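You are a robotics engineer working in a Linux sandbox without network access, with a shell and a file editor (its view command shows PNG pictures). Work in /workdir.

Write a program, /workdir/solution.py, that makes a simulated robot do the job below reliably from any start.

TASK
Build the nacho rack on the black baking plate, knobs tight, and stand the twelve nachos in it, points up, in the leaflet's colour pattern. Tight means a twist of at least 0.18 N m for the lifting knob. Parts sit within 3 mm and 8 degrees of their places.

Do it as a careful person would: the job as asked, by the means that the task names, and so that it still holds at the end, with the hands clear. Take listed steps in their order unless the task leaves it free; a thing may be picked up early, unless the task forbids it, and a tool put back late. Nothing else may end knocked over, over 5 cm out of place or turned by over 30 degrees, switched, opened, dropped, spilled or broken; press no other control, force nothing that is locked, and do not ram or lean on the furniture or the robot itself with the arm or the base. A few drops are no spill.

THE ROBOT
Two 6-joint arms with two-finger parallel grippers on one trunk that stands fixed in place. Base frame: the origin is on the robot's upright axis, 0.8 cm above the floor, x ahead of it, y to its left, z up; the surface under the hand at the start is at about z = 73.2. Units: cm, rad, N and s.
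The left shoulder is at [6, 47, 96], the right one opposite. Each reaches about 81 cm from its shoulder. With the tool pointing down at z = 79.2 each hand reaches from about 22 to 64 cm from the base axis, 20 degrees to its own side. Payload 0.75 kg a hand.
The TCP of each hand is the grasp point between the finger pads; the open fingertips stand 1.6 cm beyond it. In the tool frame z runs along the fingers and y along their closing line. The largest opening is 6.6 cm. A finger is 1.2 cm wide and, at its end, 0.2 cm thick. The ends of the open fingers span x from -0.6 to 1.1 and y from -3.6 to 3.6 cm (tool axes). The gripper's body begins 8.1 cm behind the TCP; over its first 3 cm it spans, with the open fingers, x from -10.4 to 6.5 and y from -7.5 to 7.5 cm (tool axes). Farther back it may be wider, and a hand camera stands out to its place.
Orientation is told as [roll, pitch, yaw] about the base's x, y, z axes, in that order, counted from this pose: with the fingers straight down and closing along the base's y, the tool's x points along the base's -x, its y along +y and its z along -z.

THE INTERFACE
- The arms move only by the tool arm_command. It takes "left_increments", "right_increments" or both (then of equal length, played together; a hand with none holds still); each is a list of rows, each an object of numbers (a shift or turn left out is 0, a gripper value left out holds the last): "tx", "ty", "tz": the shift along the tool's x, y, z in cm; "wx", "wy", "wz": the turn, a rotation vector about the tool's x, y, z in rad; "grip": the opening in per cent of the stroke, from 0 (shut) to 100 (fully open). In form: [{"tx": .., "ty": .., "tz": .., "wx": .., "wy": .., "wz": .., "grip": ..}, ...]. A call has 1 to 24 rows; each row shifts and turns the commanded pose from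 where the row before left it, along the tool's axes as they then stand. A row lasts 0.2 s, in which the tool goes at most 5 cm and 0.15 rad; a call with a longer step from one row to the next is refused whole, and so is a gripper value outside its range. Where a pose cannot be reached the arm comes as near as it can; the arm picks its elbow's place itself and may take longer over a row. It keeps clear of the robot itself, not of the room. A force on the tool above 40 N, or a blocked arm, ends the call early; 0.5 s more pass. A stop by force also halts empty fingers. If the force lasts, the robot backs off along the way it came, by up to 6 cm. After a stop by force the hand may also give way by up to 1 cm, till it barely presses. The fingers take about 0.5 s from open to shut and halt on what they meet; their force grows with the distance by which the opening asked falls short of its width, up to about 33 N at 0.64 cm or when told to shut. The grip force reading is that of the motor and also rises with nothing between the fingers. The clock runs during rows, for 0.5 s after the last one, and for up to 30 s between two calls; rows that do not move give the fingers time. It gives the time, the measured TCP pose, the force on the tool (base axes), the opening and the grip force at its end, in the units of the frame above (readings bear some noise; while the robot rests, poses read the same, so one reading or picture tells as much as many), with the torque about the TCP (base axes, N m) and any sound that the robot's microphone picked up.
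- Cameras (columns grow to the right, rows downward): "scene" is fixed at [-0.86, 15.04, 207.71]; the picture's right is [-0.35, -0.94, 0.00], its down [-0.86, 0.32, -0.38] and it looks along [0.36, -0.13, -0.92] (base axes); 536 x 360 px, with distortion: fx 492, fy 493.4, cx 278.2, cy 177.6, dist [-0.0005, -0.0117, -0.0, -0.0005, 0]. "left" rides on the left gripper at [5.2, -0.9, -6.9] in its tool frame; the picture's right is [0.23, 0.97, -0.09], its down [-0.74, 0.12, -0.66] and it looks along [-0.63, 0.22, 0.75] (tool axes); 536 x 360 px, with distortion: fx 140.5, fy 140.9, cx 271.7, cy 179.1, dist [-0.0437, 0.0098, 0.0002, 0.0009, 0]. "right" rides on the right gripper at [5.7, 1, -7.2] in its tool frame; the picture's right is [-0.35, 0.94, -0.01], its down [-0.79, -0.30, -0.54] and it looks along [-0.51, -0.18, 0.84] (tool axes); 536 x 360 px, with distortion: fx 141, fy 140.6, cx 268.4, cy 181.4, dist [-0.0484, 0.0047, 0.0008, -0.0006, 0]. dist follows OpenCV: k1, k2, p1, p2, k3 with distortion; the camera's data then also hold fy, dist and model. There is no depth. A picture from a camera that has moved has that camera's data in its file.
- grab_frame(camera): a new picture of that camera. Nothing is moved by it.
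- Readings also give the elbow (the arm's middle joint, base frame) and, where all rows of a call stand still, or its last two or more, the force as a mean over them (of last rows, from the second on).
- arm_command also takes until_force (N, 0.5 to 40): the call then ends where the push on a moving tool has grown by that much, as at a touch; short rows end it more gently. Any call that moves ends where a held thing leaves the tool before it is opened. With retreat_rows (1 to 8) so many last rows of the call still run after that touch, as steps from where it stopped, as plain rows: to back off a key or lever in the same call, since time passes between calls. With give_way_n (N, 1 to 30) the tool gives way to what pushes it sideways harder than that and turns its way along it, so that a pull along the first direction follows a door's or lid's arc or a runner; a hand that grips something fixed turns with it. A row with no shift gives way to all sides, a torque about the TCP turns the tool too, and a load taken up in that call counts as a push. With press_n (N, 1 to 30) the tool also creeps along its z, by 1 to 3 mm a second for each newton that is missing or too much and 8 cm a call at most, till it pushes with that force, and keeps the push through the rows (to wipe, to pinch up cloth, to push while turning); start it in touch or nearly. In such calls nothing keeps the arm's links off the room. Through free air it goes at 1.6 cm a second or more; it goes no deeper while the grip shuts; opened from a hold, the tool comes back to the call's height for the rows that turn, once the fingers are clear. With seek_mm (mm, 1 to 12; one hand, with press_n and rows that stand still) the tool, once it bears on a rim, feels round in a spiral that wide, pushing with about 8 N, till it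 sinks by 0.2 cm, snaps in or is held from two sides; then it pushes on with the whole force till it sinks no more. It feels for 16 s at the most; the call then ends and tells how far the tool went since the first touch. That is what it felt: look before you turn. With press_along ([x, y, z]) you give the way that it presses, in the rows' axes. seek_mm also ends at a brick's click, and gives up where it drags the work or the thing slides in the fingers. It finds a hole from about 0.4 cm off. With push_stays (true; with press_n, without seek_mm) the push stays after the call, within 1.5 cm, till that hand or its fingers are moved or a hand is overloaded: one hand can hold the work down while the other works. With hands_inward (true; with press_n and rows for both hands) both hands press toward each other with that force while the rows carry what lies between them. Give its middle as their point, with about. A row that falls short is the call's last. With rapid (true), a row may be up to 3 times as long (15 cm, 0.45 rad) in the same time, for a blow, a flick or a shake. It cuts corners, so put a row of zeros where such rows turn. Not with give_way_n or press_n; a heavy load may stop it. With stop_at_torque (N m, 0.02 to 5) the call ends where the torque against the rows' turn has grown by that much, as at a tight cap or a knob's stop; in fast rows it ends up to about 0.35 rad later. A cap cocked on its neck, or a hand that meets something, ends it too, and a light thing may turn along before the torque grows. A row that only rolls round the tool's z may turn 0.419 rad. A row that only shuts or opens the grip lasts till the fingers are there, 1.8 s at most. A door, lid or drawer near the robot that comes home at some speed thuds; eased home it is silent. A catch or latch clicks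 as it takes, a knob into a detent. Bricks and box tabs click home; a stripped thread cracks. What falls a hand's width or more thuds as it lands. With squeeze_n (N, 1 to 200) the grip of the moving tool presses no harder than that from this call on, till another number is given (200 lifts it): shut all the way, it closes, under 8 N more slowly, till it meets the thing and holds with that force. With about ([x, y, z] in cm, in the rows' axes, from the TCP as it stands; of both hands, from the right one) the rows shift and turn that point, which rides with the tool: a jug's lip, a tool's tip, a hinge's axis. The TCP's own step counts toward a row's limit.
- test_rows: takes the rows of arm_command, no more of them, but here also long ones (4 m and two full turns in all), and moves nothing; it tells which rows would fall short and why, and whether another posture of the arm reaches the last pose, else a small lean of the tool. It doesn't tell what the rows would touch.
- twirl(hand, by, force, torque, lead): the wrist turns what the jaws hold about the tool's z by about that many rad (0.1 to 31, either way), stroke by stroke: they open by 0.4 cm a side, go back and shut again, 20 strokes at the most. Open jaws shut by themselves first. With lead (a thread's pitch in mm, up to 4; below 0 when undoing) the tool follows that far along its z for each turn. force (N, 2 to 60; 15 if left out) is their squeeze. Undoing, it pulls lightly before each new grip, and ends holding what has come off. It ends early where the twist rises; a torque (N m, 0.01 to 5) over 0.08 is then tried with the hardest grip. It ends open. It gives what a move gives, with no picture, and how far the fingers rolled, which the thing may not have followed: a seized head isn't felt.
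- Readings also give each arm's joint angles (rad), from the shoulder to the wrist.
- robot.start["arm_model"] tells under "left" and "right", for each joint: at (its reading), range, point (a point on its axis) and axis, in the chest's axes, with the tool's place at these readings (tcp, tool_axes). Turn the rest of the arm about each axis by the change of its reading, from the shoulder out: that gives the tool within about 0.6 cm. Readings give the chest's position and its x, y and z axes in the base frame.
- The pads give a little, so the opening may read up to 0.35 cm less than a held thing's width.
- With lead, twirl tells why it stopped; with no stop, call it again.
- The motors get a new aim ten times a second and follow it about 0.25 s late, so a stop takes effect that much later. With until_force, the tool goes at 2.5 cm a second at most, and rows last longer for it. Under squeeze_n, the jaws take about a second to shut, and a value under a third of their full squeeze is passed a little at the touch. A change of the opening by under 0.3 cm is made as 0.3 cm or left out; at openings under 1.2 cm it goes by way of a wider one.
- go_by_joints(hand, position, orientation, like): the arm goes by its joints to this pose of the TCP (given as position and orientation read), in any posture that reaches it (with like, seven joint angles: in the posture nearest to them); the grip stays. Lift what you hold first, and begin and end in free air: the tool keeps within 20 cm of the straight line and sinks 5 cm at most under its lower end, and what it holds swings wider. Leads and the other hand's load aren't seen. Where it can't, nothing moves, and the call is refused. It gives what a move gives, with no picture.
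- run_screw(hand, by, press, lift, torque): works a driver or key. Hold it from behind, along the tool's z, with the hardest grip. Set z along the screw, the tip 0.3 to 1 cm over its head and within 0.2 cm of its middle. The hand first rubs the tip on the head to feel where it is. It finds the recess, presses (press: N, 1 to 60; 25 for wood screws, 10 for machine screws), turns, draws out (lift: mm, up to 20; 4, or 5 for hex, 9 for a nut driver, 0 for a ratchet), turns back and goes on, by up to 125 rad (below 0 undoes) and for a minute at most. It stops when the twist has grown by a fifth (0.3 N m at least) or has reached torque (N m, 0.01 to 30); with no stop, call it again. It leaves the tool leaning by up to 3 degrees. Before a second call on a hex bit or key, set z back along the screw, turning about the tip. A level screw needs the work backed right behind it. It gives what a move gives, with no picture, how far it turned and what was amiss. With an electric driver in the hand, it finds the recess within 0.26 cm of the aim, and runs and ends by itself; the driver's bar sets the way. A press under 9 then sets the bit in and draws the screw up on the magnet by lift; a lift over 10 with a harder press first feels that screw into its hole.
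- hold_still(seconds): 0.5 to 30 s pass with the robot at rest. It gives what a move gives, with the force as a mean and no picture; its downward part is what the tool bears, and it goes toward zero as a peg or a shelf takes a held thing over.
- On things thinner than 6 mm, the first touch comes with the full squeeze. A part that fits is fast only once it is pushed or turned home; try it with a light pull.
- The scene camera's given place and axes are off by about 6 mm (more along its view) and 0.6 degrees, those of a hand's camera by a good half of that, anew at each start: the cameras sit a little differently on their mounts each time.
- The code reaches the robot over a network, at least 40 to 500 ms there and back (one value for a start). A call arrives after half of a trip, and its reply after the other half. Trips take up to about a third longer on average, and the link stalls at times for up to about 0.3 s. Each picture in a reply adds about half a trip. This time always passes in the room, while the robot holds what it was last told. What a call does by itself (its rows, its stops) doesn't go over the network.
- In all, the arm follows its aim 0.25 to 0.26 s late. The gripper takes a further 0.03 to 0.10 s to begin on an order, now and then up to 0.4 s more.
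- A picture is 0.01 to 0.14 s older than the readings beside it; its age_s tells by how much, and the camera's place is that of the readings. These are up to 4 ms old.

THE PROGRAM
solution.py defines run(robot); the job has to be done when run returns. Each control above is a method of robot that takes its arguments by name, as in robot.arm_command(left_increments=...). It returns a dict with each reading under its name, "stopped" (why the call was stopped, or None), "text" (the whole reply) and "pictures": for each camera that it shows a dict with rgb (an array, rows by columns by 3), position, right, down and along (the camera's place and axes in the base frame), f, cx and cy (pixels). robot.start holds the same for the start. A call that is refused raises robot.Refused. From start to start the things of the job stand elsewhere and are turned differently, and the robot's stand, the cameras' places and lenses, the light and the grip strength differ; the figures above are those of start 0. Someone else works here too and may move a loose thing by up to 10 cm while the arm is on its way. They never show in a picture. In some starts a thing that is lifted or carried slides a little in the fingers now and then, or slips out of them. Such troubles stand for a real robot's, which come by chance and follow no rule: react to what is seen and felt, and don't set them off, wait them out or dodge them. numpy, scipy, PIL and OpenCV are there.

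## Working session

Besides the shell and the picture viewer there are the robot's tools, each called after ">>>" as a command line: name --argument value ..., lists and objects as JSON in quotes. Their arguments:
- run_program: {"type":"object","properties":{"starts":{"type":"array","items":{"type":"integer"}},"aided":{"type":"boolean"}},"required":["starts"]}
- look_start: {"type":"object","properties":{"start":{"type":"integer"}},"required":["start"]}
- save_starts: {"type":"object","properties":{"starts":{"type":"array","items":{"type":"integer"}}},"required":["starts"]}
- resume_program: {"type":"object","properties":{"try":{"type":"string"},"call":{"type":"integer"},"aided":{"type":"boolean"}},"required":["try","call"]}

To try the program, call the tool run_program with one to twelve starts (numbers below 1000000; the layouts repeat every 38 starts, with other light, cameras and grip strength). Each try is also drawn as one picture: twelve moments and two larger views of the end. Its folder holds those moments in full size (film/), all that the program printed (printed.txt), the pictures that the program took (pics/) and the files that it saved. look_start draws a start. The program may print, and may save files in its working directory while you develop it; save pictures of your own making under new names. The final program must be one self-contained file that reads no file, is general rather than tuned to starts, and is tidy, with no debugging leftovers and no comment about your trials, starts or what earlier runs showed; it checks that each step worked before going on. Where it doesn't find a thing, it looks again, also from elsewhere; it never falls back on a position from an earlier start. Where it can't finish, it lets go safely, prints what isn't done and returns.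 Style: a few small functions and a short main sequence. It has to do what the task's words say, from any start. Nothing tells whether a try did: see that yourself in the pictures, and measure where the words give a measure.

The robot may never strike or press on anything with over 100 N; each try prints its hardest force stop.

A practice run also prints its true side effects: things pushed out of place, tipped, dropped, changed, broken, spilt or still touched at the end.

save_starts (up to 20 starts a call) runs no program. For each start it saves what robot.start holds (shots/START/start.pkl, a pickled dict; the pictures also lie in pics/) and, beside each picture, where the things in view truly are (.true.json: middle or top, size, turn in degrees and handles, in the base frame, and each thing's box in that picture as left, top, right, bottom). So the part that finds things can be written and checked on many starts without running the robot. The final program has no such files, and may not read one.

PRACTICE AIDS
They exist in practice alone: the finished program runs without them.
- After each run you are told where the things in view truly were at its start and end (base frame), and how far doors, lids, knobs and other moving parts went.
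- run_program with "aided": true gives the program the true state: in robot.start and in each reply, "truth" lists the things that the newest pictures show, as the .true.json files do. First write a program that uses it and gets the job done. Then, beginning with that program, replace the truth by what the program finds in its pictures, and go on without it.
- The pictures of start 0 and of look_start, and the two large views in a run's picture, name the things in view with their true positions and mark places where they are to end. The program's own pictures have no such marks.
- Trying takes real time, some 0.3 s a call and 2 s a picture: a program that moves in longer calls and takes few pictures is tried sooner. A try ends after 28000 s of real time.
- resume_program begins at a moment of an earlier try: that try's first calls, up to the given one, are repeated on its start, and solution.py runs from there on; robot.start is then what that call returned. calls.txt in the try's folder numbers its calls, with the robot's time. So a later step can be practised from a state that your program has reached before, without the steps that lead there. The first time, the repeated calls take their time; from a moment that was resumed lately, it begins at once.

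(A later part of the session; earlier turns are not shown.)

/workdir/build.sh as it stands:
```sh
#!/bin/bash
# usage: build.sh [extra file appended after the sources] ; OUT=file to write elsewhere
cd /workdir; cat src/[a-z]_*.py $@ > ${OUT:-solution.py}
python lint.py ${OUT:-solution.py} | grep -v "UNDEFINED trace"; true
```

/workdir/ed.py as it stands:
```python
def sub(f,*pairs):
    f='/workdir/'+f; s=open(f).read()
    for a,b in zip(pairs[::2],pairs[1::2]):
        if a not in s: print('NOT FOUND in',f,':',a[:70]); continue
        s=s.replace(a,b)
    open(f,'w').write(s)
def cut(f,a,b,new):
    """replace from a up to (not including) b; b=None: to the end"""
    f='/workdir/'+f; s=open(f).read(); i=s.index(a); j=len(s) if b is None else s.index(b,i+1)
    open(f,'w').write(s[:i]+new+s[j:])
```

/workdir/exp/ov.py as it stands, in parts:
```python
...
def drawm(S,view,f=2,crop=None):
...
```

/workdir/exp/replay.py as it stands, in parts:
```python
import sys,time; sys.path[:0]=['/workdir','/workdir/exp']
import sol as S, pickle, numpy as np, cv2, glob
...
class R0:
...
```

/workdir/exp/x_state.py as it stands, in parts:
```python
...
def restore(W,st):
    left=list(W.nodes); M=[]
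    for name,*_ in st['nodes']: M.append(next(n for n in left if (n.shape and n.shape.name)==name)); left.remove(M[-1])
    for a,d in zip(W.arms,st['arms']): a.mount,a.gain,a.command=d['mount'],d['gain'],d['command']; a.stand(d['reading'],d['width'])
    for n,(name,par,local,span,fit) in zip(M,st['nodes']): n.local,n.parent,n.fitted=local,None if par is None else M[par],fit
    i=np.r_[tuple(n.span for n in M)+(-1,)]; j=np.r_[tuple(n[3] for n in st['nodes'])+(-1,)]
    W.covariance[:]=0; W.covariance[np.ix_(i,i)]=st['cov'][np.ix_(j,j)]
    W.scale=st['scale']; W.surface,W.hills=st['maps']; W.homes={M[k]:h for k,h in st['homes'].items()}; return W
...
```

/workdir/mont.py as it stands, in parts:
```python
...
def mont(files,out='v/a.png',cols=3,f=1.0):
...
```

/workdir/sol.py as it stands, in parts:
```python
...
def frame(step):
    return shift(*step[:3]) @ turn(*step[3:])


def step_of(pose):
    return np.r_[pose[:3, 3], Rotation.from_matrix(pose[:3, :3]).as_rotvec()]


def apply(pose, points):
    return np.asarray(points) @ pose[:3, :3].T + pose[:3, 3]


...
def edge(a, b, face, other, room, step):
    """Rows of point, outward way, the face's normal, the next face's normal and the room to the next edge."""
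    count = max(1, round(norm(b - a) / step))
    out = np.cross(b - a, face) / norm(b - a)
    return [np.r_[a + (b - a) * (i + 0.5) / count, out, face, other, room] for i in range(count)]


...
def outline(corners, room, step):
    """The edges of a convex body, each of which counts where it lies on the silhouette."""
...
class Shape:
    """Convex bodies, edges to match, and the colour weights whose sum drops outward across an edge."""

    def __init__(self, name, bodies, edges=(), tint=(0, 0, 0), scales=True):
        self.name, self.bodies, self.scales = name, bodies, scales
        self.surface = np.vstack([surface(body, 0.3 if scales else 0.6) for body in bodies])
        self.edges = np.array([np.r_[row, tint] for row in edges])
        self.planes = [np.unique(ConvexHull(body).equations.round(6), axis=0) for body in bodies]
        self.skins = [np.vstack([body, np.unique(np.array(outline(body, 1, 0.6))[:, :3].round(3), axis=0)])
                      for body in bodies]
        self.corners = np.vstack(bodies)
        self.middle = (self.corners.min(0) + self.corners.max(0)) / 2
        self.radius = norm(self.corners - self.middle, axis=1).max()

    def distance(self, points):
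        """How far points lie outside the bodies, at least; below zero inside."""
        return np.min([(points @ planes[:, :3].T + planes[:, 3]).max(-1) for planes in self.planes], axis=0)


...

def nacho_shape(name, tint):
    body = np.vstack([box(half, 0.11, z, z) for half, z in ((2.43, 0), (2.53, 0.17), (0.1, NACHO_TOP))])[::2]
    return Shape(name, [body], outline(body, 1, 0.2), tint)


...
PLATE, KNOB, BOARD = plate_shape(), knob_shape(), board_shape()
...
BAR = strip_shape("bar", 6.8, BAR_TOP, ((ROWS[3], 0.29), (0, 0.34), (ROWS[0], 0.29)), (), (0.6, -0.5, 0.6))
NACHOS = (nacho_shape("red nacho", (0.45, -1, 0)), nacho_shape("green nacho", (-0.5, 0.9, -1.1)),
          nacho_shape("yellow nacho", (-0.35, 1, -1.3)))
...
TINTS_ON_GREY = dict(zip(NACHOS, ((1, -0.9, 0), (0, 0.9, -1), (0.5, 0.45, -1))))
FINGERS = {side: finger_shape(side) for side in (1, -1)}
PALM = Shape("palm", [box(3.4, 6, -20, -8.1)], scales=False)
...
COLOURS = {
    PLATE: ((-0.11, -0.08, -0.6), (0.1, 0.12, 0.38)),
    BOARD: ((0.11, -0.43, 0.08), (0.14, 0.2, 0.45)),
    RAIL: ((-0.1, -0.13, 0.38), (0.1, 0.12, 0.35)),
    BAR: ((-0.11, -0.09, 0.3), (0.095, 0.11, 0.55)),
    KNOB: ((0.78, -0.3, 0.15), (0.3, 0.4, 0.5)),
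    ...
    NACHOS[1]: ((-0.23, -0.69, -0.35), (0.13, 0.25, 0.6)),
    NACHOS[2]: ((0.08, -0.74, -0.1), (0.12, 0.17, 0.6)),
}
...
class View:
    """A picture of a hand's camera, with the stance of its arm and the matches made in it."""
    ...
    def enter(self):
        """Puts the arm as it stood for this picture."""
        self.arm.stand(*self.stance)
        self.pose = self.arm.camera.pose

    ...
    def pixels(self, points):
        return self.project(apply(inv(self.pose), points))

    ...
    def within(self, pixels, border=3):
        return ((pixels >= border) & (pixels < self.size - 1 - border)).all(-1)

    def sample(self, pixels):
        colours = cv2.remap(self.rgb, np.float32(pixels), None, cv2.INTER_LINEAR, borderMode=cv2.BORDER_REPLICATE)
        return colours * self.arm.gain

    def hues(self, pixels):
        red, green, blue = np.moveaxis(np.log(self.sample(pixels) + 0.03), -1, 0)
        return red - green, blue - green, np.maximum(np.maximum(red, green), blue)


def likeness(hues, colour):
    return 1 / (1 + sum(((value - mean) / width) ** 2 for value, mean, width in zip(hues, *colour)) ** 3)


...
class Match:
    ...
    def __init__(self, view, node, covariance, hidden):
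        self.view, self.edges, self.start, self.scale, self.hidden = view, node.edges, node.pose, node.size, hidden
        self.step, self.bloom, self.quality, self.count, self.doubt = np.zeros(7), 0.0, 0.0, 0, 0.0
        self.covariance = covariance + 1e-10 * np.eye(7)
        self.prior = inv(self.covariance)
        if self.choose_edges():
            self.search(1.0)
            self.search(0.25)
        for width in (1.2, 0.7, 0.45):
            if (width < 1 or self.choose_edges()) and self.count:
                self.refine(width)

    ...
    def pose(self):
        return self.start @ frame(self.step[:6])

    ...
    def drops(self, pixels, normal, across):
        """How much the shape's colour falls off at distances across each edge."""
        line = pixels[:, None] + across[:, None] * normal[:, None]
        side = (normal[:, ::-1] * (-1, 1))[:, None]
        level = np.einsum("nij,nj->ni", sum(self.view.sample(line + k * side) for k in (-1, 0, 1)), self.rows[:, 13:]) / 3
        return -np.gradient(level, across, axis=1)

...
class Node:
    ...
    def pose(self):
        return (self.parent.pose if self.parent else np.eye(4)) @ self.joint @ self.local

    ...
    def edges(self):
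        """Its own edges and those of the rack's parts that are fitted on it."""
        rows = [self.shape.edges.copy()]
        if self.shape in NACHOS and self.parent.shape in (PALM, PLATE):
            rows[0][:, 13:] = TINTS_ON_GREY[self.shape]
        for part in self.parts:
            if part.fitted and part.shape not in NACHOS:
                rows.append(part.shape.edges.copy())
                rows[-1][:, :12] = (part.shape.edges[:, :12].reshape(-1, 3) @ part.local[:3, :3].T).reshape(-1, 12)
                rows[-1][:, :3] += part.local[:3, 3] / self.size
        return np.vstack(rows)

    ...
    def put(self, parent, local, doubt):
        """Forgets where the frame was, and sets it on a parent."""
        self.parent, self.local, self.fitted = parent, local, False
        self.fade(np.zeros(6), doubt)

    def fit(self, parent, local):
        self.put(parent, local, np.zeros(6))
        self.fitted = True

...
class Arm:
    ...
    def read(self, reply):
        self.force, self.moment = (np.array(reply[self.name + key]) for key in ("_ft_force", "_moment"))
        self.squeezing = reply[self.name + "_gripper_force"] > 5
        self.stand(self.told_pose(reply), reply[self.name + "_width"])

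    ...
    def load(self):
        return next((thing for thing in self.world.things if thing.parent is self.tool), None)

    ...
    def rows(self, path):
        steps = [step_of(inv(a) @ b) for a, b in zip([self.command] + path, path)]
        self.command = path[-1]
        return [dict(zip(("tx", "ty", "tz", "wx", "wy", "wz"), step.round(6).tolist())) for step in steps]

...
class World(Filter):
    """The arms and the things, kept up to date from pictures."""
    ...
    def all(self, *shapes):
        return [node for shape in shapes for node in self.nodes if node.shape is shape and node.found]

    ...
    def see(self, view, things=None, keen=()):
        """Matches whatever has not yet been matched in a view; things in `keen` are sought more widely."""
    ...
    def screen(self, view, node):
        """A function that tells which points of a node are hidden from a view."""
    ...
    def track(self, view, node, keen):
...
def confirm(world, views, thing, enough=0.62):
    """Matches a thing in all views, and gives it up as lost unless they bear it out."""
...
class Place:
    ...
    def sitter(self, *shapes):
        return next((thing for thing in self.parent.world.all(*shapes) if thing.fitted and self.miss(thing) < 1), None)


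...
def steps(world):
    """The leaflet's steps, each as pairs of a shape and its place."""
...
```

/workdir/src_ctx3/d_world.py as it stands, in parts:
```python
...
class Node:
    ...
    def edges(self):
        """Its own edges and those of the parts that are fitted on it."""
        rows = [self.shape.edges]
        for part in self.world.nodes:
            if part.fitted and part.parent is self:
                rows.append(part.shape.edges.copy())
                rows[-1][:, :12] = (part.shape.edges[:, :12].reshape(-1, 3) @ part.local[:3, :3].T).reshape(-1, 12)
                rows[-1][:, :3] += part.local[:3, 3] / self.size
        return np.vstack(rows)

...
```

```bash
cd /workdir && python - <<'E'
from ed import *
sub('src/b_shapes.py','''def nacho_shape(name, tint):''','''def nacho_shape(name, colour):''','''outline(body, 1, 0.2), tint)''','''outline(body, 1, 0.2), colour)''',
'''    """Convex bodies, edges to match, and the colour weights whose sum drops outward across an edge."""''',
'''    """Convex bodies, edges to match, and a tint: the colour weights whose sum drops outward across an edge.

    Nachos are seen against all sorts of things, and their tint is simply their colour.
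    """''')
cut('src/b_shapes.py','NACHOS = (','FINGERS =','''NACHOS = (nacho_shape("red nacho", (0.7, 0.37, 0.34)), nacho_shape("green nacho", (0.53, 0.67, 0.32)),
          nacho_shape("yellow nacho", (0.88, 0.81, 0.37)))
''')
sub('src/d_world.py','''        rows = [self.shape.edges.copy()]
        if self.shape in NACHOS and self.parent.shape in (PALM, PLATE):
            rows[0][:, 13:] = TINTS_ON_GREY[self.shape]
''','''        rows = [self.shape.edges]
''')
sub('src/c_vision.py','''        level = np.einsum("nij,nj->ni", sum(self.view.sample(line + k * side) for k in (-1, 0, 1)), self.rows[:, 13:]) / 3
''','''        colours, tints = sum(self.view.sample(line + k * side) for k in (-1, 0, 1)) / 3, self.rows[:, None, 13:]
        level = (colours * tints).sum(2)
        if self.by_colour:
            shade = level[..., None] / (tints[0] ** 2).sum()
            level = -1.6 * norm(colours - (0.3 + 0.7 * shade) * tints, axis=2)
''','''        self.covariance = covariance + 1e-10 * np.eye(7)
''','''        self.covariance, self.by_colour = covariance + 1e-10 * np.eye(7), node.shape in NACHOS
''')
E
OUT=sol.py ./build.sh
cat > exp/at.py <<'E'
# helpers: world of the current sol.py at a stored state of a run
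import sys; sys.path[:0]=['/workdir/exp','/workdir']
import pickle,zlib,functools,numpy as np,cv2
import replay as R; from rp import dec
S=R.S; exec(open('/workdir/exp/x_state.py').read(),S.__dict__); ST0=pickle.load(open('/workdir/shots/0/start.pkl','rb'))
@functools.lru_cache(1)
def data(run): return pickle.load(open(f'/workdir/runs/{run}/log.pkl','rb'))['log'],pickle.load(open(f'/workdir/runs/{run}/states.pkl','rb'))
def state(run,i): return pickle.loads(zlib.decompress(data(run)[1][i][1]))
def world(run,i): return S.restore(S.World(R.R0(ST0)),state(run,i))
def view(W,run,i):
    n,kw,r=data(run)[0][i-1]; arm=W.arms[kw['camera']=='right']; return S.View(arm,dec(r)['pictures'][arm.name])
def surveys(run):
    L,T=data(run); out=[]
    for i in sorted(T):
        if T[i][0]=='look_round':
            if out and i-out[-1][-1]<=3 and len(out[-1])<28: out[-1].append(i)
            else: out.append([i])
    return out
def survey_views(run,idx,W=None):
    W=W or world(run,idx[0]); L=data(run)[0]; V=[]
    for i in idx:
        r=next(r for n,k,r in L[i-1::-1] if n!='grab_frame')
        for a in W.arms: a.read(r)
        V.append(view(W,run,i))
    return W,V
E
cat > /tmp/t1.py <<'E'
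import sys; sys.path[:0]=['/workdir/exp']
from at import *
import collections
for run in sys.argv[1:]:
    L,T=data(run); res=collections.defaultdict(list)
    for i in sorted(T):
        if T[i][0]!='look': continue
        st=state(run,i)
        if sum(n[0]=='knob' and n[4] for n in st['nodes'])<2: continue
        W=world(run,i); v=view(W,run,i); arm=v.arm
        if arm.width>2: continue
        x=min(W.all(*S.NACHOS),key=lambda x:np.linalg.norm((x.pose-arm.tool.pose)[:2,3]))
        W.see(v,[t for t in W.things if t.shape in(S.PLATE,S.BOARD)])
        kind='held' if x.held else x.parent.shape.name if x.parent.shape else 'table'
        if x.fitted: x.put(x.parent,x.local,S.IN_SLOT)
        m=W.track(v,x,True); res[kind,x.shape.name[0]].append('%.2f/%d'%(m.quality,m.count))
    print(run)
    for k in sorted(res): print('  ',k,' '.join(res[k][:9]))
E
(python /tmp/t1.py 019_start6 019_start3 > /tmp/o1.txt 2>&1 &); python /tmp/t1.py 019_start10 019_start2; cat /tmp/o1.txt
```

```text
019_start10
   ('board', 'g') 0.90/42 0.89/42 0.98/42 1.00/34 0.79/42 0.83/43 0.94/44 0.92/43
   ('board', 'r') 0.94/42 0.88/43 1.00/43 1.00/42 1.00/43 1.00/43
   ('board', 'y') 0.75/36 0.64/43 0.76/42 0.78/43 0.67/43 0.42/42 0.53/42 0.62/43
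   ('held', 'g') 0.98/39 1.00/39 1.00/32 0.81/36 0.95/32 0.86/37 0.80/30 0.82/37 0.91/33
   ('held', 'r') 0.92/45 0.99/44 0.93/38 0.93/38 1.00/37 0.98/41 0.89/36 0.97/35 0.93/34
   ('held', 'y') 0.88/33 0.90/32 0.87/30 0.82/30 0.89/14 0.80/31 0.94/29 0.82/12 0.77/28
   ('plate', 'g') 0.88/44 0.87/43 1.00/34 0.95/47
   ('plate', 'r') 0.74/44 1.00/46 1.00/43
   ('plate', 'y') 0.94/43 0.86/43 0.98/44 0.97/25
   ('table', 'r') 1.00/77 0.99/77
019_start2
   ('board', 'g') 0.87/42 1.00/13 0.96/21 0.95/17 0.97/41 0.85/42 0.77/43 0.81/46
   ('board', 'r') 0.73/36 0.85/43 0.79/42 1.00/13 0.93/42 0.93/13 1.00/42 0.85/38 1.00/31
   ('board', 'y') 0.83/31 0.69/13 0.86/42 0.74/42 0.94/21 1.00/13 1.00/42 0.87/31
   ('held', 'g') 0.91/35 0.83/36 0.80/27 0.83/32 0.75/31 0.70/37 0.89/36 0.88/33
   ('held', 'r') 0.87/34 0.95/33 1.00/33 0.91/42 0.88/31 0.93/31 0.82/33 0.95/33 0.90/33
   ('held', 'y') 0.79/31 0.84/31 0.71/28 0.82/31 0.97/27 0.81/27 0.81/27 0.79/27 0.80/37
   ('plate', 'g') 0.84/45 0.67/20 0.97/24 1.00/43
   ('plate', 'r') 0.96/46 0.83/45 0.90/37 0.84/44
   ('plate', 'y') 0.81/20 0.98/43 0.89/19 0.96/43
019_start6
   ('board', 'g') 0.85/43 0.82/45 0.77/43 0.91/42 0.87/41 0.70/43 0.88/43 0.88/42
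   ('board', 'r') 0.99/41 0.98/45 1.00/42 0.93/47 0.96/42 0.93/42 0.97/42 0.84/45
   ('board', 'y') 0.79/42 0.46/37 0.68/42 0.55/42 0.90/30 0.80/43 0.85/44 0.59/43
   ('held', 'g') 0.77/33 0.78/36 0.98/37 0.89/37 0.91/27 0.72/32 0.91/44 0.86/36
   ('held', 'r') 0.85/27 0.77/31 0.97/28 0.79/27 0.88/41 1.00/40 0.97/33 1.00/31
   ('held', 'y') 0.85/35 0.80/36 0.70/27 0.92/27 0.89/33 0.95/33 0.79/15 0.87/27 0.85/27
   ('plate', 'g') 0.98/47 0.89/46 0.98/43 0.93/47
   ('plate', 'r') 1.00/43 1.00/43 0.83/45 0.98/43
   ('plate', 'y') 0.93/47 1.00/43 0.95/36 0.97/41
019_start3
   ('board', 'g') 0.81/22 0.77/21 0.99/22 0.95/17 0.81/42 0.77/28 0.95/33 0.88/16
   ('board', 'r') 1.00/41 0.90/42 0.90/43 0.87/42 0.92/42 0.91/44 1.00/29 1.00/30 1.00/29
   ('board', 'y') 0.78/28 0.64/16 0.94/42 0.90/42 0.77/33 0.93/16 0.93/30 0.86/42
   ('held', 'g') 0.87/13 0.71/36 0.92/32 0.77/37 1.00/38 0.84/38 0.86/43 0.82/30
   ('held', 'r') 1.00/33 0.95/33 0.91/37 1.00/36 1.00/34 0.98/34 0.98/39 0.98/39
   ('held', 'y') 0.77/42 0.81/36 0.92/33 1.00/33 0.95/33 0.94/33 0.74/34 0.85/33 0.83/30
   ('plate', 'g') 0.86/25 0.97/36 0.63/44 0.90/29
   ('plate', 'r') 1.00/43 0.96/46 0.90/45 0.83/35
   ('plate', 'y') 0.73/47 1.00/36 0.92/26 0.94/48
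```

```bash
cd /workdir && cat > /tmp/t2.py <<'E'
import sys; sys.path[:0]=['/workdir/exp']
from at import *
def hue(W,V,x):
    rows=[]
    for v in V:
        v.enter(); sight=S.apply(S.inv(x.pose),v.pose[:3,3]); p=S.apply(x.pose,np.array([(-0.7, 0, 1.8), (0.7, 0, 1.8), (0, 0, 2), (0, 0, 2.4)])*x.size)
        shown=v.within(v.pixels(p))&~W.screen(v,x)(p,1.2); rows.append(np.vstack([np.squeeze(v.hues(v.pixels(p)[None])),shown*(25*sight[1]/(sight@sight))**2]))
    *h,w=np.hstack(rows)
    return np.array([np.sort(u)[np.searchsorted(np.cumsum(w[np.argsort(u)]),w.sum()/2)] for u in h]),np.array([S.likeness(h,S.COLOURS[s])@w/w.sum() for s in S.NACHOS])
for a in sys.argv[1:]:
    run,k=a.split(':'); W,V=survey_views(run,surveys(run)[int(k)][:16]); Q=[]
    S.trace=lambda *a:Q.append(a)
    S.confirm(W,V,W.plate); print(a)
    n=0
    for shape,place in [p for st in S.steps(W) for p in st if p[0] in S.NACHOS]:
        x=place.sitter(*S.NACHOS); there=bool(x)
        if not x:
            n+=1
            if n>2: continue
            x=next(t for t in W.all(shape) if t.parent is not W.plate)
        old=x.parent,x.local; x.put(W.plate,place.seat,S.IN_SLOT); h=hue(W,V,x); S.confirm(W,V,x,2)
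        if shape is not S.RED or not there or Q[-1][3]<.8: print('  ',there,shape.name[0],'q %.2f w %.0f'%Q[-1][3:5],*h)
        x.fit(*old)
E
(python /tmp/t2.py 019_start0:1 019_start5:1 > /tmp/o1.txt 2>&1 &); python /tmp/t2.py 019_start10:2 019_start2:1; sleep 2; cat /tmp/o1.txt
```

```text
019_start10:2
   True g q 0.86 w 122 [-0.26 -0.65 -0.6 ] [0.   0.93 0.  ]
   True y q 0.80 w 135 [ 0.02 -0.64 -0.29] [0.   0.01 0.51]
   True y q 0.80 w 131 [ 0.03 -0.63 -0.62] [0.   0.01 0.33]
   True g q 0.77 w 120 [-0.24 -0.66 -0.67] [0.   0.88 0.  ]
   True g q 0.72 w 194 [-0.27 -0.62 -0.51] [0.   0.89 0.  ]
   True y q 0.82 w 249 [-0.09 -0.16 -0.12] [0.   0.01 0.23]
   True y q 0.77 w 159 [ 0.01 -0.64 -0.21] [0.   0.02 0.7 ]
   True g q 0.74 w 154 [-0.26 -0.68 -0.59] [0.   0.91 0.  ]
   False r q 0.62 w 204 [-0.09 -0.14 -0.06] [0. 0. 0.]
019_start2:1
   True g q 0.75 w 161 [-0.19 -0.58 -0.44] [0.   0.91 0.  ]
   True y q 0.81 w 132 [ 0.09 -0.52 -0.2 ] [0.   0.   0.22]
   True y q 0.80 w 138 [ 0.1  -0.5  -0.24] [0.01 0.   0.1 ]
   True g q 0.74 w 202 [-0.2  -0.56 -0.63] [0.   0.81 0.  ]
   True g q 0.84 w 129 [-0.19 -0.56 -0.38] [0.   0.93 0.  ]
   True y q 0.78 w 81 [ 0.09 -0.52 -0.08] [0.  0.  0.2]
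   True y q 0.74 w 123 [ 0.08 -0.5   0.08] [0.   0.   0.16]
   True g q 0.73 w 154 [-0.2  -0.61 -0.26] [0.   0.98 0.  ]
   False r q 0.63 w 324 [-0.07 -0.1   0.46] [0. 0. 0.]
019_start0:1
   True g q 0.80 w 195 [-0.25 -0.66 -0.66] [0.   0.85 0.  ]
   True y q 0.83 w 188 [ 0.05 -0.65 -0.45] [0.   0.01 0.67]
   True y q 0.62 w 152 [ 0.05 -0.66 -0.5 ] [0.   0.01 0.67]
   True r q 0.76 w 162 [ 0.57 -0.07 -0.74] [0.71 0.   0.  ]
   True g q 0.73 w 126 [-0.25 -0.66 -0.74] [0.   0.81 0.  ]
   True g q 0.69 w 150 [-0.25 -0.66 -0.64] [0.   0.93 0.  ]
   True r q 0.76 w 171 [ 0.57 -0.08 -0.69] [0.86 0.   0.  ]
   True y q 0.72 w 143 [ 0.06 -0.67 -0.45] [0.   0.01 0.71]
   True y q 0.71 w 182 [ 0.03 -0.68 -0.17] [0.   0.01 0.89]
   True g q 0.72 w 172 [-0.28 -0.69 -0.47] [0.   0.96 0.  ]
019_start5:1
   True r q 0.78 w 102 [ 0.62  0.09 -0.62] [0.65 0.   0.  ]
   True g q 0.72 w 129 [-0.21 -0.62 -0.68] [0.   0.77 0.  ]
   True y q 0.72 w 178 [ 0.08 -0.55 -0.38] [0.   0.   0.23]
   True y q 0.69 w 127 [ 0.1  -0.56 -0.33] [0.   0.   0.28]
   True r q 0.76 w 122 [ 0.64  0.11 -0.61] [0.64 0.   0.  ]
   True g q 0.73 w 151 [-0.21 -0.63 -0.61] [0.   0.92 0.  ]
   False g q 0.75 w 269 [-0.05 -0.13  0.  ] [0. 0. 0.]
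   False r q 0.74 w 213 [-0.06 -0.13 -0.01] [0. 0. 0.]
```

```bash
cd /workdir && python - <<'E'
from ed import *
sub('src/b_shapes.py','((0.08, -0.74, -0.1), (0.12, 0.17, 0.6))','((0.07, -0.68, -0.2), (0.12, 0.18, 0.6))','(0.88, 0.81, 0.37)','(0.82, 0.76, 0.37)')
sub('src/c_vision.py','''        if self.by_colour:
            shade = level[..., None] / (tints[0] ** 2).sum()
            level = -1.6 * norm(colours - (0.3 + 0.7 * shade) * tints, axis=2)
        return -np.gradient(level, across, axis=1)
''','''        if self.shape not in NACHOS:
            return -np.gradient(level, across, axis=1)
        unlike = norm(colours - (0.3 + 0.7 * level[..., None] / (tints[0] ** 2).sum()) * tints, axis=2)
        inside = likeness(self.view.hues(line - 1.2 * normal[:, None]), COLOURS[self.shape], 1.5)
        return 1.6 * inside * np.gradient(unlike, across, axis=1)
''','''self.covariance, self.by_colour = covariance + 1e-10 * np.eye(7), node.shape in NACHOS''','''self.covariance, self.shape = covariance + 1e-10 * np.eye(7), node.shape''',
'''def likeness(hues, colour):
    return 1 / (1 + sum(((value - mean) / width) ** 2''','''def likeness(hues, colour, lenience=1):
    return 1 / (1 + sum(((value - mean) / (width * lenience)) ** 2''')
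E
OUT=sol.py ./build.sh; sed -i 's/if shape is not S.RED or not there or Q\[-1\]\[3\]<.8: print(.*/print("  ",there and shape.name[0],"%.2f"%Q[-1][3],end="")/; s/; print(a)/; print("\\n",a)/' /tmp/t2.py
(python /tmp/t2.py 019_start0:1 019_start5:1 > /tmp/o1.txt 2>&1;python /tmp/t1.py 019_start6 >> /tmp/o1.txt )& python /tmp/t2.py 019_start10:2 019_start2:1; python /tmp/t1.py 019_start2; wait; cat /tmp/o1.txt
```

```text
 019_start10:2
   r 0.79   g 0.90   y 0.71   y 0.73   r 0.92   g 0.75   g 0.70   r 0.81   y 0.58   y 0.74   g 0.73   False 0.00
 019_start2:1
   r 0.85   g 0.65   y 0.74   y 0.65   r 0.82   g 0.83   g 0.86   r 0.89   y 0.72   y 0.74   g 0.75   False 0.00019_start2
   ('board', 'g') 1.00/42 1.00/13 1.00/20 0.93/17 0.96/41 0.75/42 0.88/43 0.67/42
   ('board', 'r') 0.92/44 0.85/43 1.00/42 1.00/13 0.95/42 0.93/13 0.96/42 0.88/39 0.98/32
   ('board', 'y') 0.89/32 0.88/13 0.79/42 0.60/42 0.93/21 1.00/13 0.90/41 0.83/30
   ('held', 'g') 0.93/35 0.93/36 0.72/27 0.77/27 0.77/31 0.62/31 0.87/29 0.58/28
   ('held', 'r') 0.91/32 0.91/33 1.00/33 0.97/33 0.94/31 0.96/31 0.91/33 0.90/33 0.97/34
   ('held', 'y') 0.52/30 0.50/31 0.42/29 0.41/31 0.67/27 0.47/27 0.50/27 0.51/27 0.43/29
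   ('plate', 'g') 0.83/43 0.91/20 0.84/33 0.97/24
   ('plate', 'r') 0.82/44 0.83/43 0.97/38 0.98/44
   ('plate', 'y') 0.67/30 0.87/43 0.76/18 0.94/35

 019_start0:1
   r 0.75   g 0.69   y 0.75   y 0.44   r 0.61   g 0.65   g 0.68   r 0.78   y 0.71   y 0.73   g 0.71   r 0.84
 019_start5:1
   r 0.75   g 0.68   y 0.69   y 0.54   r 0.80   g 0.71   False 0.00   False 0.00019_start6
   ('board', 'g') 0.82/42 0.68/42 0.74/43 0.91/42 0.90/41 0.55/42 0.89/42 0.69/42
   ('board', 'r') 0.98/41 0.64/42 1.00/31 0.28/43 0.96/42 0.76/42 0.98/41 0.73/43
   ('board', 'y') 0.80/42 0.62/42 0.48/41 0.60/42 0.92/30 0.81/42 0.65/42 0.59/43
   ('held', 'g') 0.92/32 0.68/32 0.98/37 0.85/37 0.94/27 0.71/27 0.87/36 0.84/36
   ('held', 'r') 0.74/27 0.85/28 0.99/27 1.00/26 0.98/40 0.97/40 1.00/32 0.99/31
   ('held', 'y') 0.85/36 0.73/33 0.67/26 0.65/27 0.76/33 0.53/33 0.56/15 0.68/27 0.45/27
   ('plate', 'g') 0.79/44 0.77/44 0.92/43 0.82/44
   ('plate', 'r') 0.98/43 0.96/43 0.79/44 0.98/43
   ('plate', 'y') 0.46/44 0.89/43 0.78/29 0.67/34
```

```bash
cd /workdir && python - <<'E'
from ed import *
sub('src/c_vision.py','COLOURS[self.shape], 1.5)','COLOURS[self.shape], self.lenience)','''self.covariance, self.shape = covariance + 1e-10 * np.eye(7), node.shape''','''self.covariance, self.shape, self.lenience = covariance + 1e-10 * np.eye(7), node.shape, 2.1 if node.held else 1.5''')
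E
OUT=sol.py ./build.sh; cat > /tmp/t3.py <<'E'
import sys; sys.path[:0]=['/workdir/exp']
from at import *
ims=[]; rng=np.random.default_rng(0); E=[]
for run in sys.argv[1:]:
    L,T=data(run); last=0
    for i in sorted(T):
        if T[i][0]!='look' or L[i-2][0]=='grab_frame': continue
        if not .05<L[i-2][2][L[i-1][1]['camera']+'_width']<.3: continue
        if i-last<8: continue
        last=i; out=[]
        for k in range(3):
            W=world(run,i); v=view(W,run,i); x=v.arm.load; W.see(v,[W.plate])
            d=np.r_[rng.uniform(-.5,.5),0,rng.uniform(-.5,.3),0,rng.uniform(-8,8)*S.DEG,0]*(k>0); l0=x.local; x.local=S.frame(d)@x.local; e0=S.step_of(S.inv(l0)@x.local)
            m=W.track(v,x,True); v.matches={x:m}
            if k==0: ref=x.local; e=S.step_of(S.inv(l0)@ref); out.append('%s q%.2f [%.2f %.2f %.1f]'%(x.shape.name[0],m.quality,e[0],e[2],e[4]/S.DEG)); ims.append(R.drawm(S,v,2.5,(x.pose[:3,3],(70,130))))
            else: e=S.step_of(S.inv(ref)@x.local); out.append('| %.2f %.2f %.0f -> %.2f %.2f %.0f q%.2f'%(e0[0],e0[2],e0[4]/S.DEG,e[0],e[2],e[4]/S.DEG,m.quality)); E.append(np.r_[e0[[0,2,4]],e[[0,2,4]]])
        if len(ims)<=12: print(i,*out)
print(np.sqrt(np.mean(np.square(E),0))*[1,1,57,1,1,57]); R.mont(ims[:16],'v/a.png',8)
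E
python /tmp/t3.py 019_start2 019_start6
```

```text
566 y q0.71 [-0.08 -0.01 0.2] | 0.13 -0.05 7 -> 0.16 -0.03 6 q0.59 | -0.13 -0.10 1 -> -0.01 -0.07 1 q0.92
594 r q0.97 [-0.20 0.11 -0.4] | 0.65 0.42 -4 -> 0.79 0.30 -3 q0.60 | -0.31 -0.13 -1 -> -0.13 -0.18 -0 q0.89
626 g q0.91 [0.04 0.05 0.2] | 0.22 0.09 2 -> -0.00 -0.00 1 q0.91 | -0.66 0.19 8 -> -0.10 0.15 2 q0.93
654 g q0.77 [0.01 0.02 -0.7] | 0.13 0.20 -6 -> 0.05 0.18 -5 q0.80 | -0.06 0.08 -3 -> -0.01 0.08 -3 q0.77
680 y q0.65 [-0.12 0.02 -0.3] | -0.31 0.04 3 -> -0.46 0.09 3 q0.91 | -0.01 0.23 2 -> 0.03 0.22 2 q0.65
708 r q1.00 [-0.01 0.03 -0.3] | 0.18 -0.01 5 -> -0.04 -0.09 4 q1.00 | 0.73 -0.07 -7 -> 0.10 -0.04 -4 q1.00
735 y q0.93 [0.02 0.07 0.2] | 0.12 0.35 -7 -> 0.02 0.30 -7 q0.80 | 0.47 0.37 -7 -> -0.03 0.42 -1 q0.94
743 y q0.76 [0.00 0.01 -0.2] | 0.42 -0.25 -2 -> 0.45 -0.24 -2 q0.60 | 0.01 0.00 7 -> 0.00 -0.01 7 q0.32
770 g q0.78 [-0.09 0.05 -0.1] | 0.38 0.04 -8 -> -0.35 -0.16 -4 q0.83 | 0.68 0.15 -4 -> 0.71 0.09 -4 q0.54
799 r q0.91 [0.00 0.02 -0.3] | -0.09 -0.06 3 -> -0.05 -0.04 3 q0.94 | -0.70 0.35 4 -> -0.65 0.29 4 q0.60
825 y q0.61 [-0.12 -0.02 -0.1] | 0.78 -0.23 -7 -> 0.90 -0.22 -7 q0.24 | 0.00 -0.24 -6 -> -0.04 -0.23 -6 q0.62
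851 g q0.91 [-0.18 0.07 -0.2] | 0.10 -0.23 4 -> 0.27 -0.27 4 q0.70 | 0.41 0.16 -7 -> 0.58 0.11 -6 q0.65
[0.45 0.23 5.21 0.33 0.21 4.11]
```

View /workdir/v/a.png

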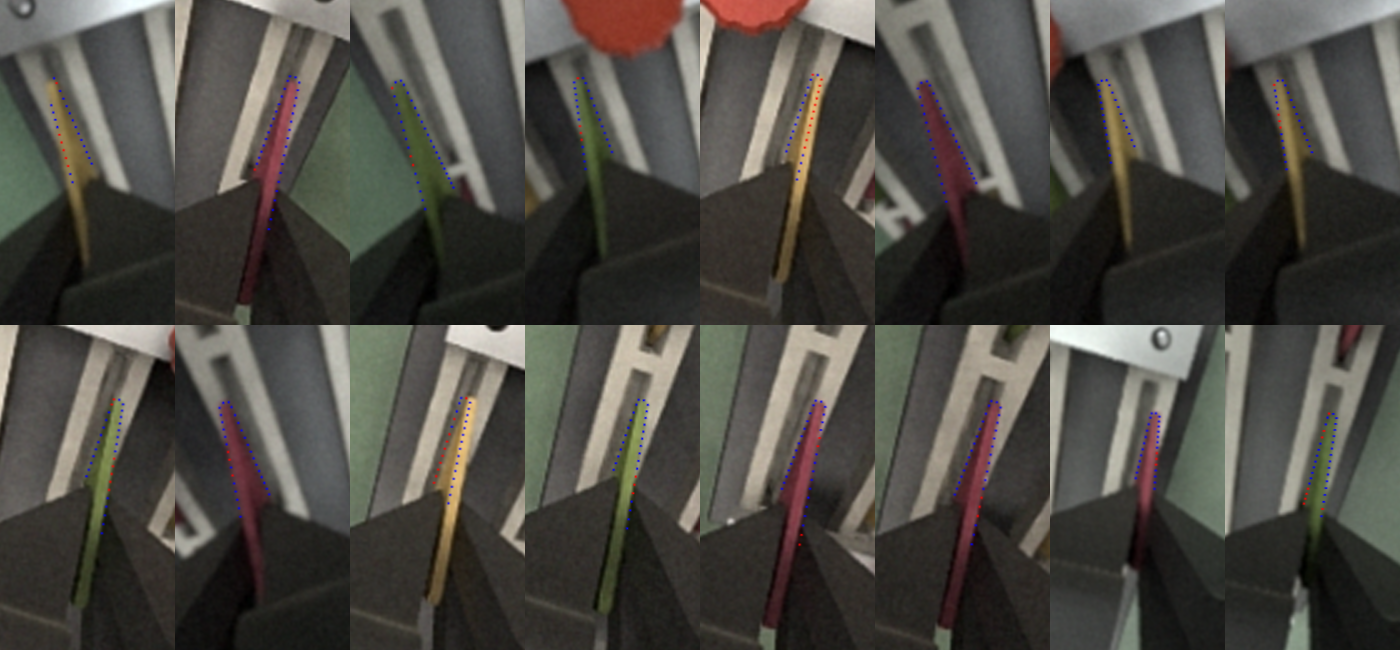

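```bash
cd /workdir; for k in plate board rail bar knob; do echo -n "$k: "; cat runs/019_start*/trace.txt | grep "confirm $k" | awk '{q=$(NF-1); h[int(q*20)]++} END {for (i=6;i<=20;i++) printf "%.2f:%d ", i/20, h[i]; print ""}'; done; cat runs/019_start*/trace.txt | grep "confirm \(knob\|rail\|bar\)" | awk '$(NF-1)>0.5 && $(NF-1)<0.8' | awk '{k=$4 int(substr($5,2)) int($6); if (!c[k]++) print}' | head -20; grep -n "lenience" src/c_vision.py | wc -l
```

```text
plate: 0.30:0 0.35:0 0.40:0 0.45:0 0.50:0 0.55:0 0.60:0 0.65:0 0.70:1 0.75:0 0.80:24 0.85:14 0.90:10 0.95:10 1.00:0 
board: 0.30:0 0.35:0 0.40:0 0.45:0 0.50:0 0.55:0 0.60:0 0.65:0 0.70:0 0.75:0 0.80:0 0.85:7 0.90:21 0.95:90 1.00:0 
rail: 0.30:33 0.35:20 0.40:16 0.45:4 0.50:2 0.55:0 0.60:1 0.65:1 0.70:1 0.75:1 0.80:0 0.85:1 0.90:6 0.95:48 1.00:9 
bar: 0.30:0 0.35:0 0.40:0 0.45:0 0.50:0 0.55:0 0.60:0 0.65:0 0.70:0 0.75:0 0.80:0 0.85:1 0.90:2 0.95:39 1.00:0 
knob: 0.30:0 0.35:0 0.40:0 0.45:0 0.50:0 0.55:0 0.60:0 0.65:0 0.70:1 0.75:2 0.80:5 0.85:20 0.90:10 0.95:0 1.00:0 
105 t146   confirm rail [33.98 -17.13 74.60] 0.54 794.00
143 t245   confirm rail [39.90 -17.80 73.80] 0.53 402.78
143 t245   confirm knob [47.66 20.41 73.80] 0.74 10.42
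370 t650   confirm rail [21.39 -25.84 73.85] 0.78 265.98
458 t823   confirm rail [19.60 -26.93 73.85] 0.68 229.62
40 t55   confirm knob [47.19 44.03 74.37] 0.77 36.82
4
```

```bash
cd /workdir && wc -l src/* && ls exp
```

```text
   82 src/a_geometry.py
  157 src/b_shapes.py
  205 src/c_vision.py
  119 src/d_world.py
  161 src/e_arm.py
  113 src/f_scene.py
  129 src/g_find.py
   77 src/h_survey.py
  182 src/i_plan.py
  228 src/j_skills.py
  173 src/k_slide.py
   99 src/m_task.py
 1725 total
004_start11.pkl
004_start19.pkl
004_start21.pkl
at.py
ba.py
base.py
cmp.py
dry.py
err.py
err2.py
fitfinger.py
fitparts.py
fitshape.py
fric.py
jj.py
lg.py
mkstate.py
oor.py
ov.py
plot.py
rect.py
replay.py
rp.py
slips.py
states.py
sv.py
t_find.py
t_joint.py
t_track.py
tau.py
tt.sh
x_job.py
x_main.py
x_noise.py
x_res.py
x_spy.py
x_state.py
x_survey.py
x_test.py
```

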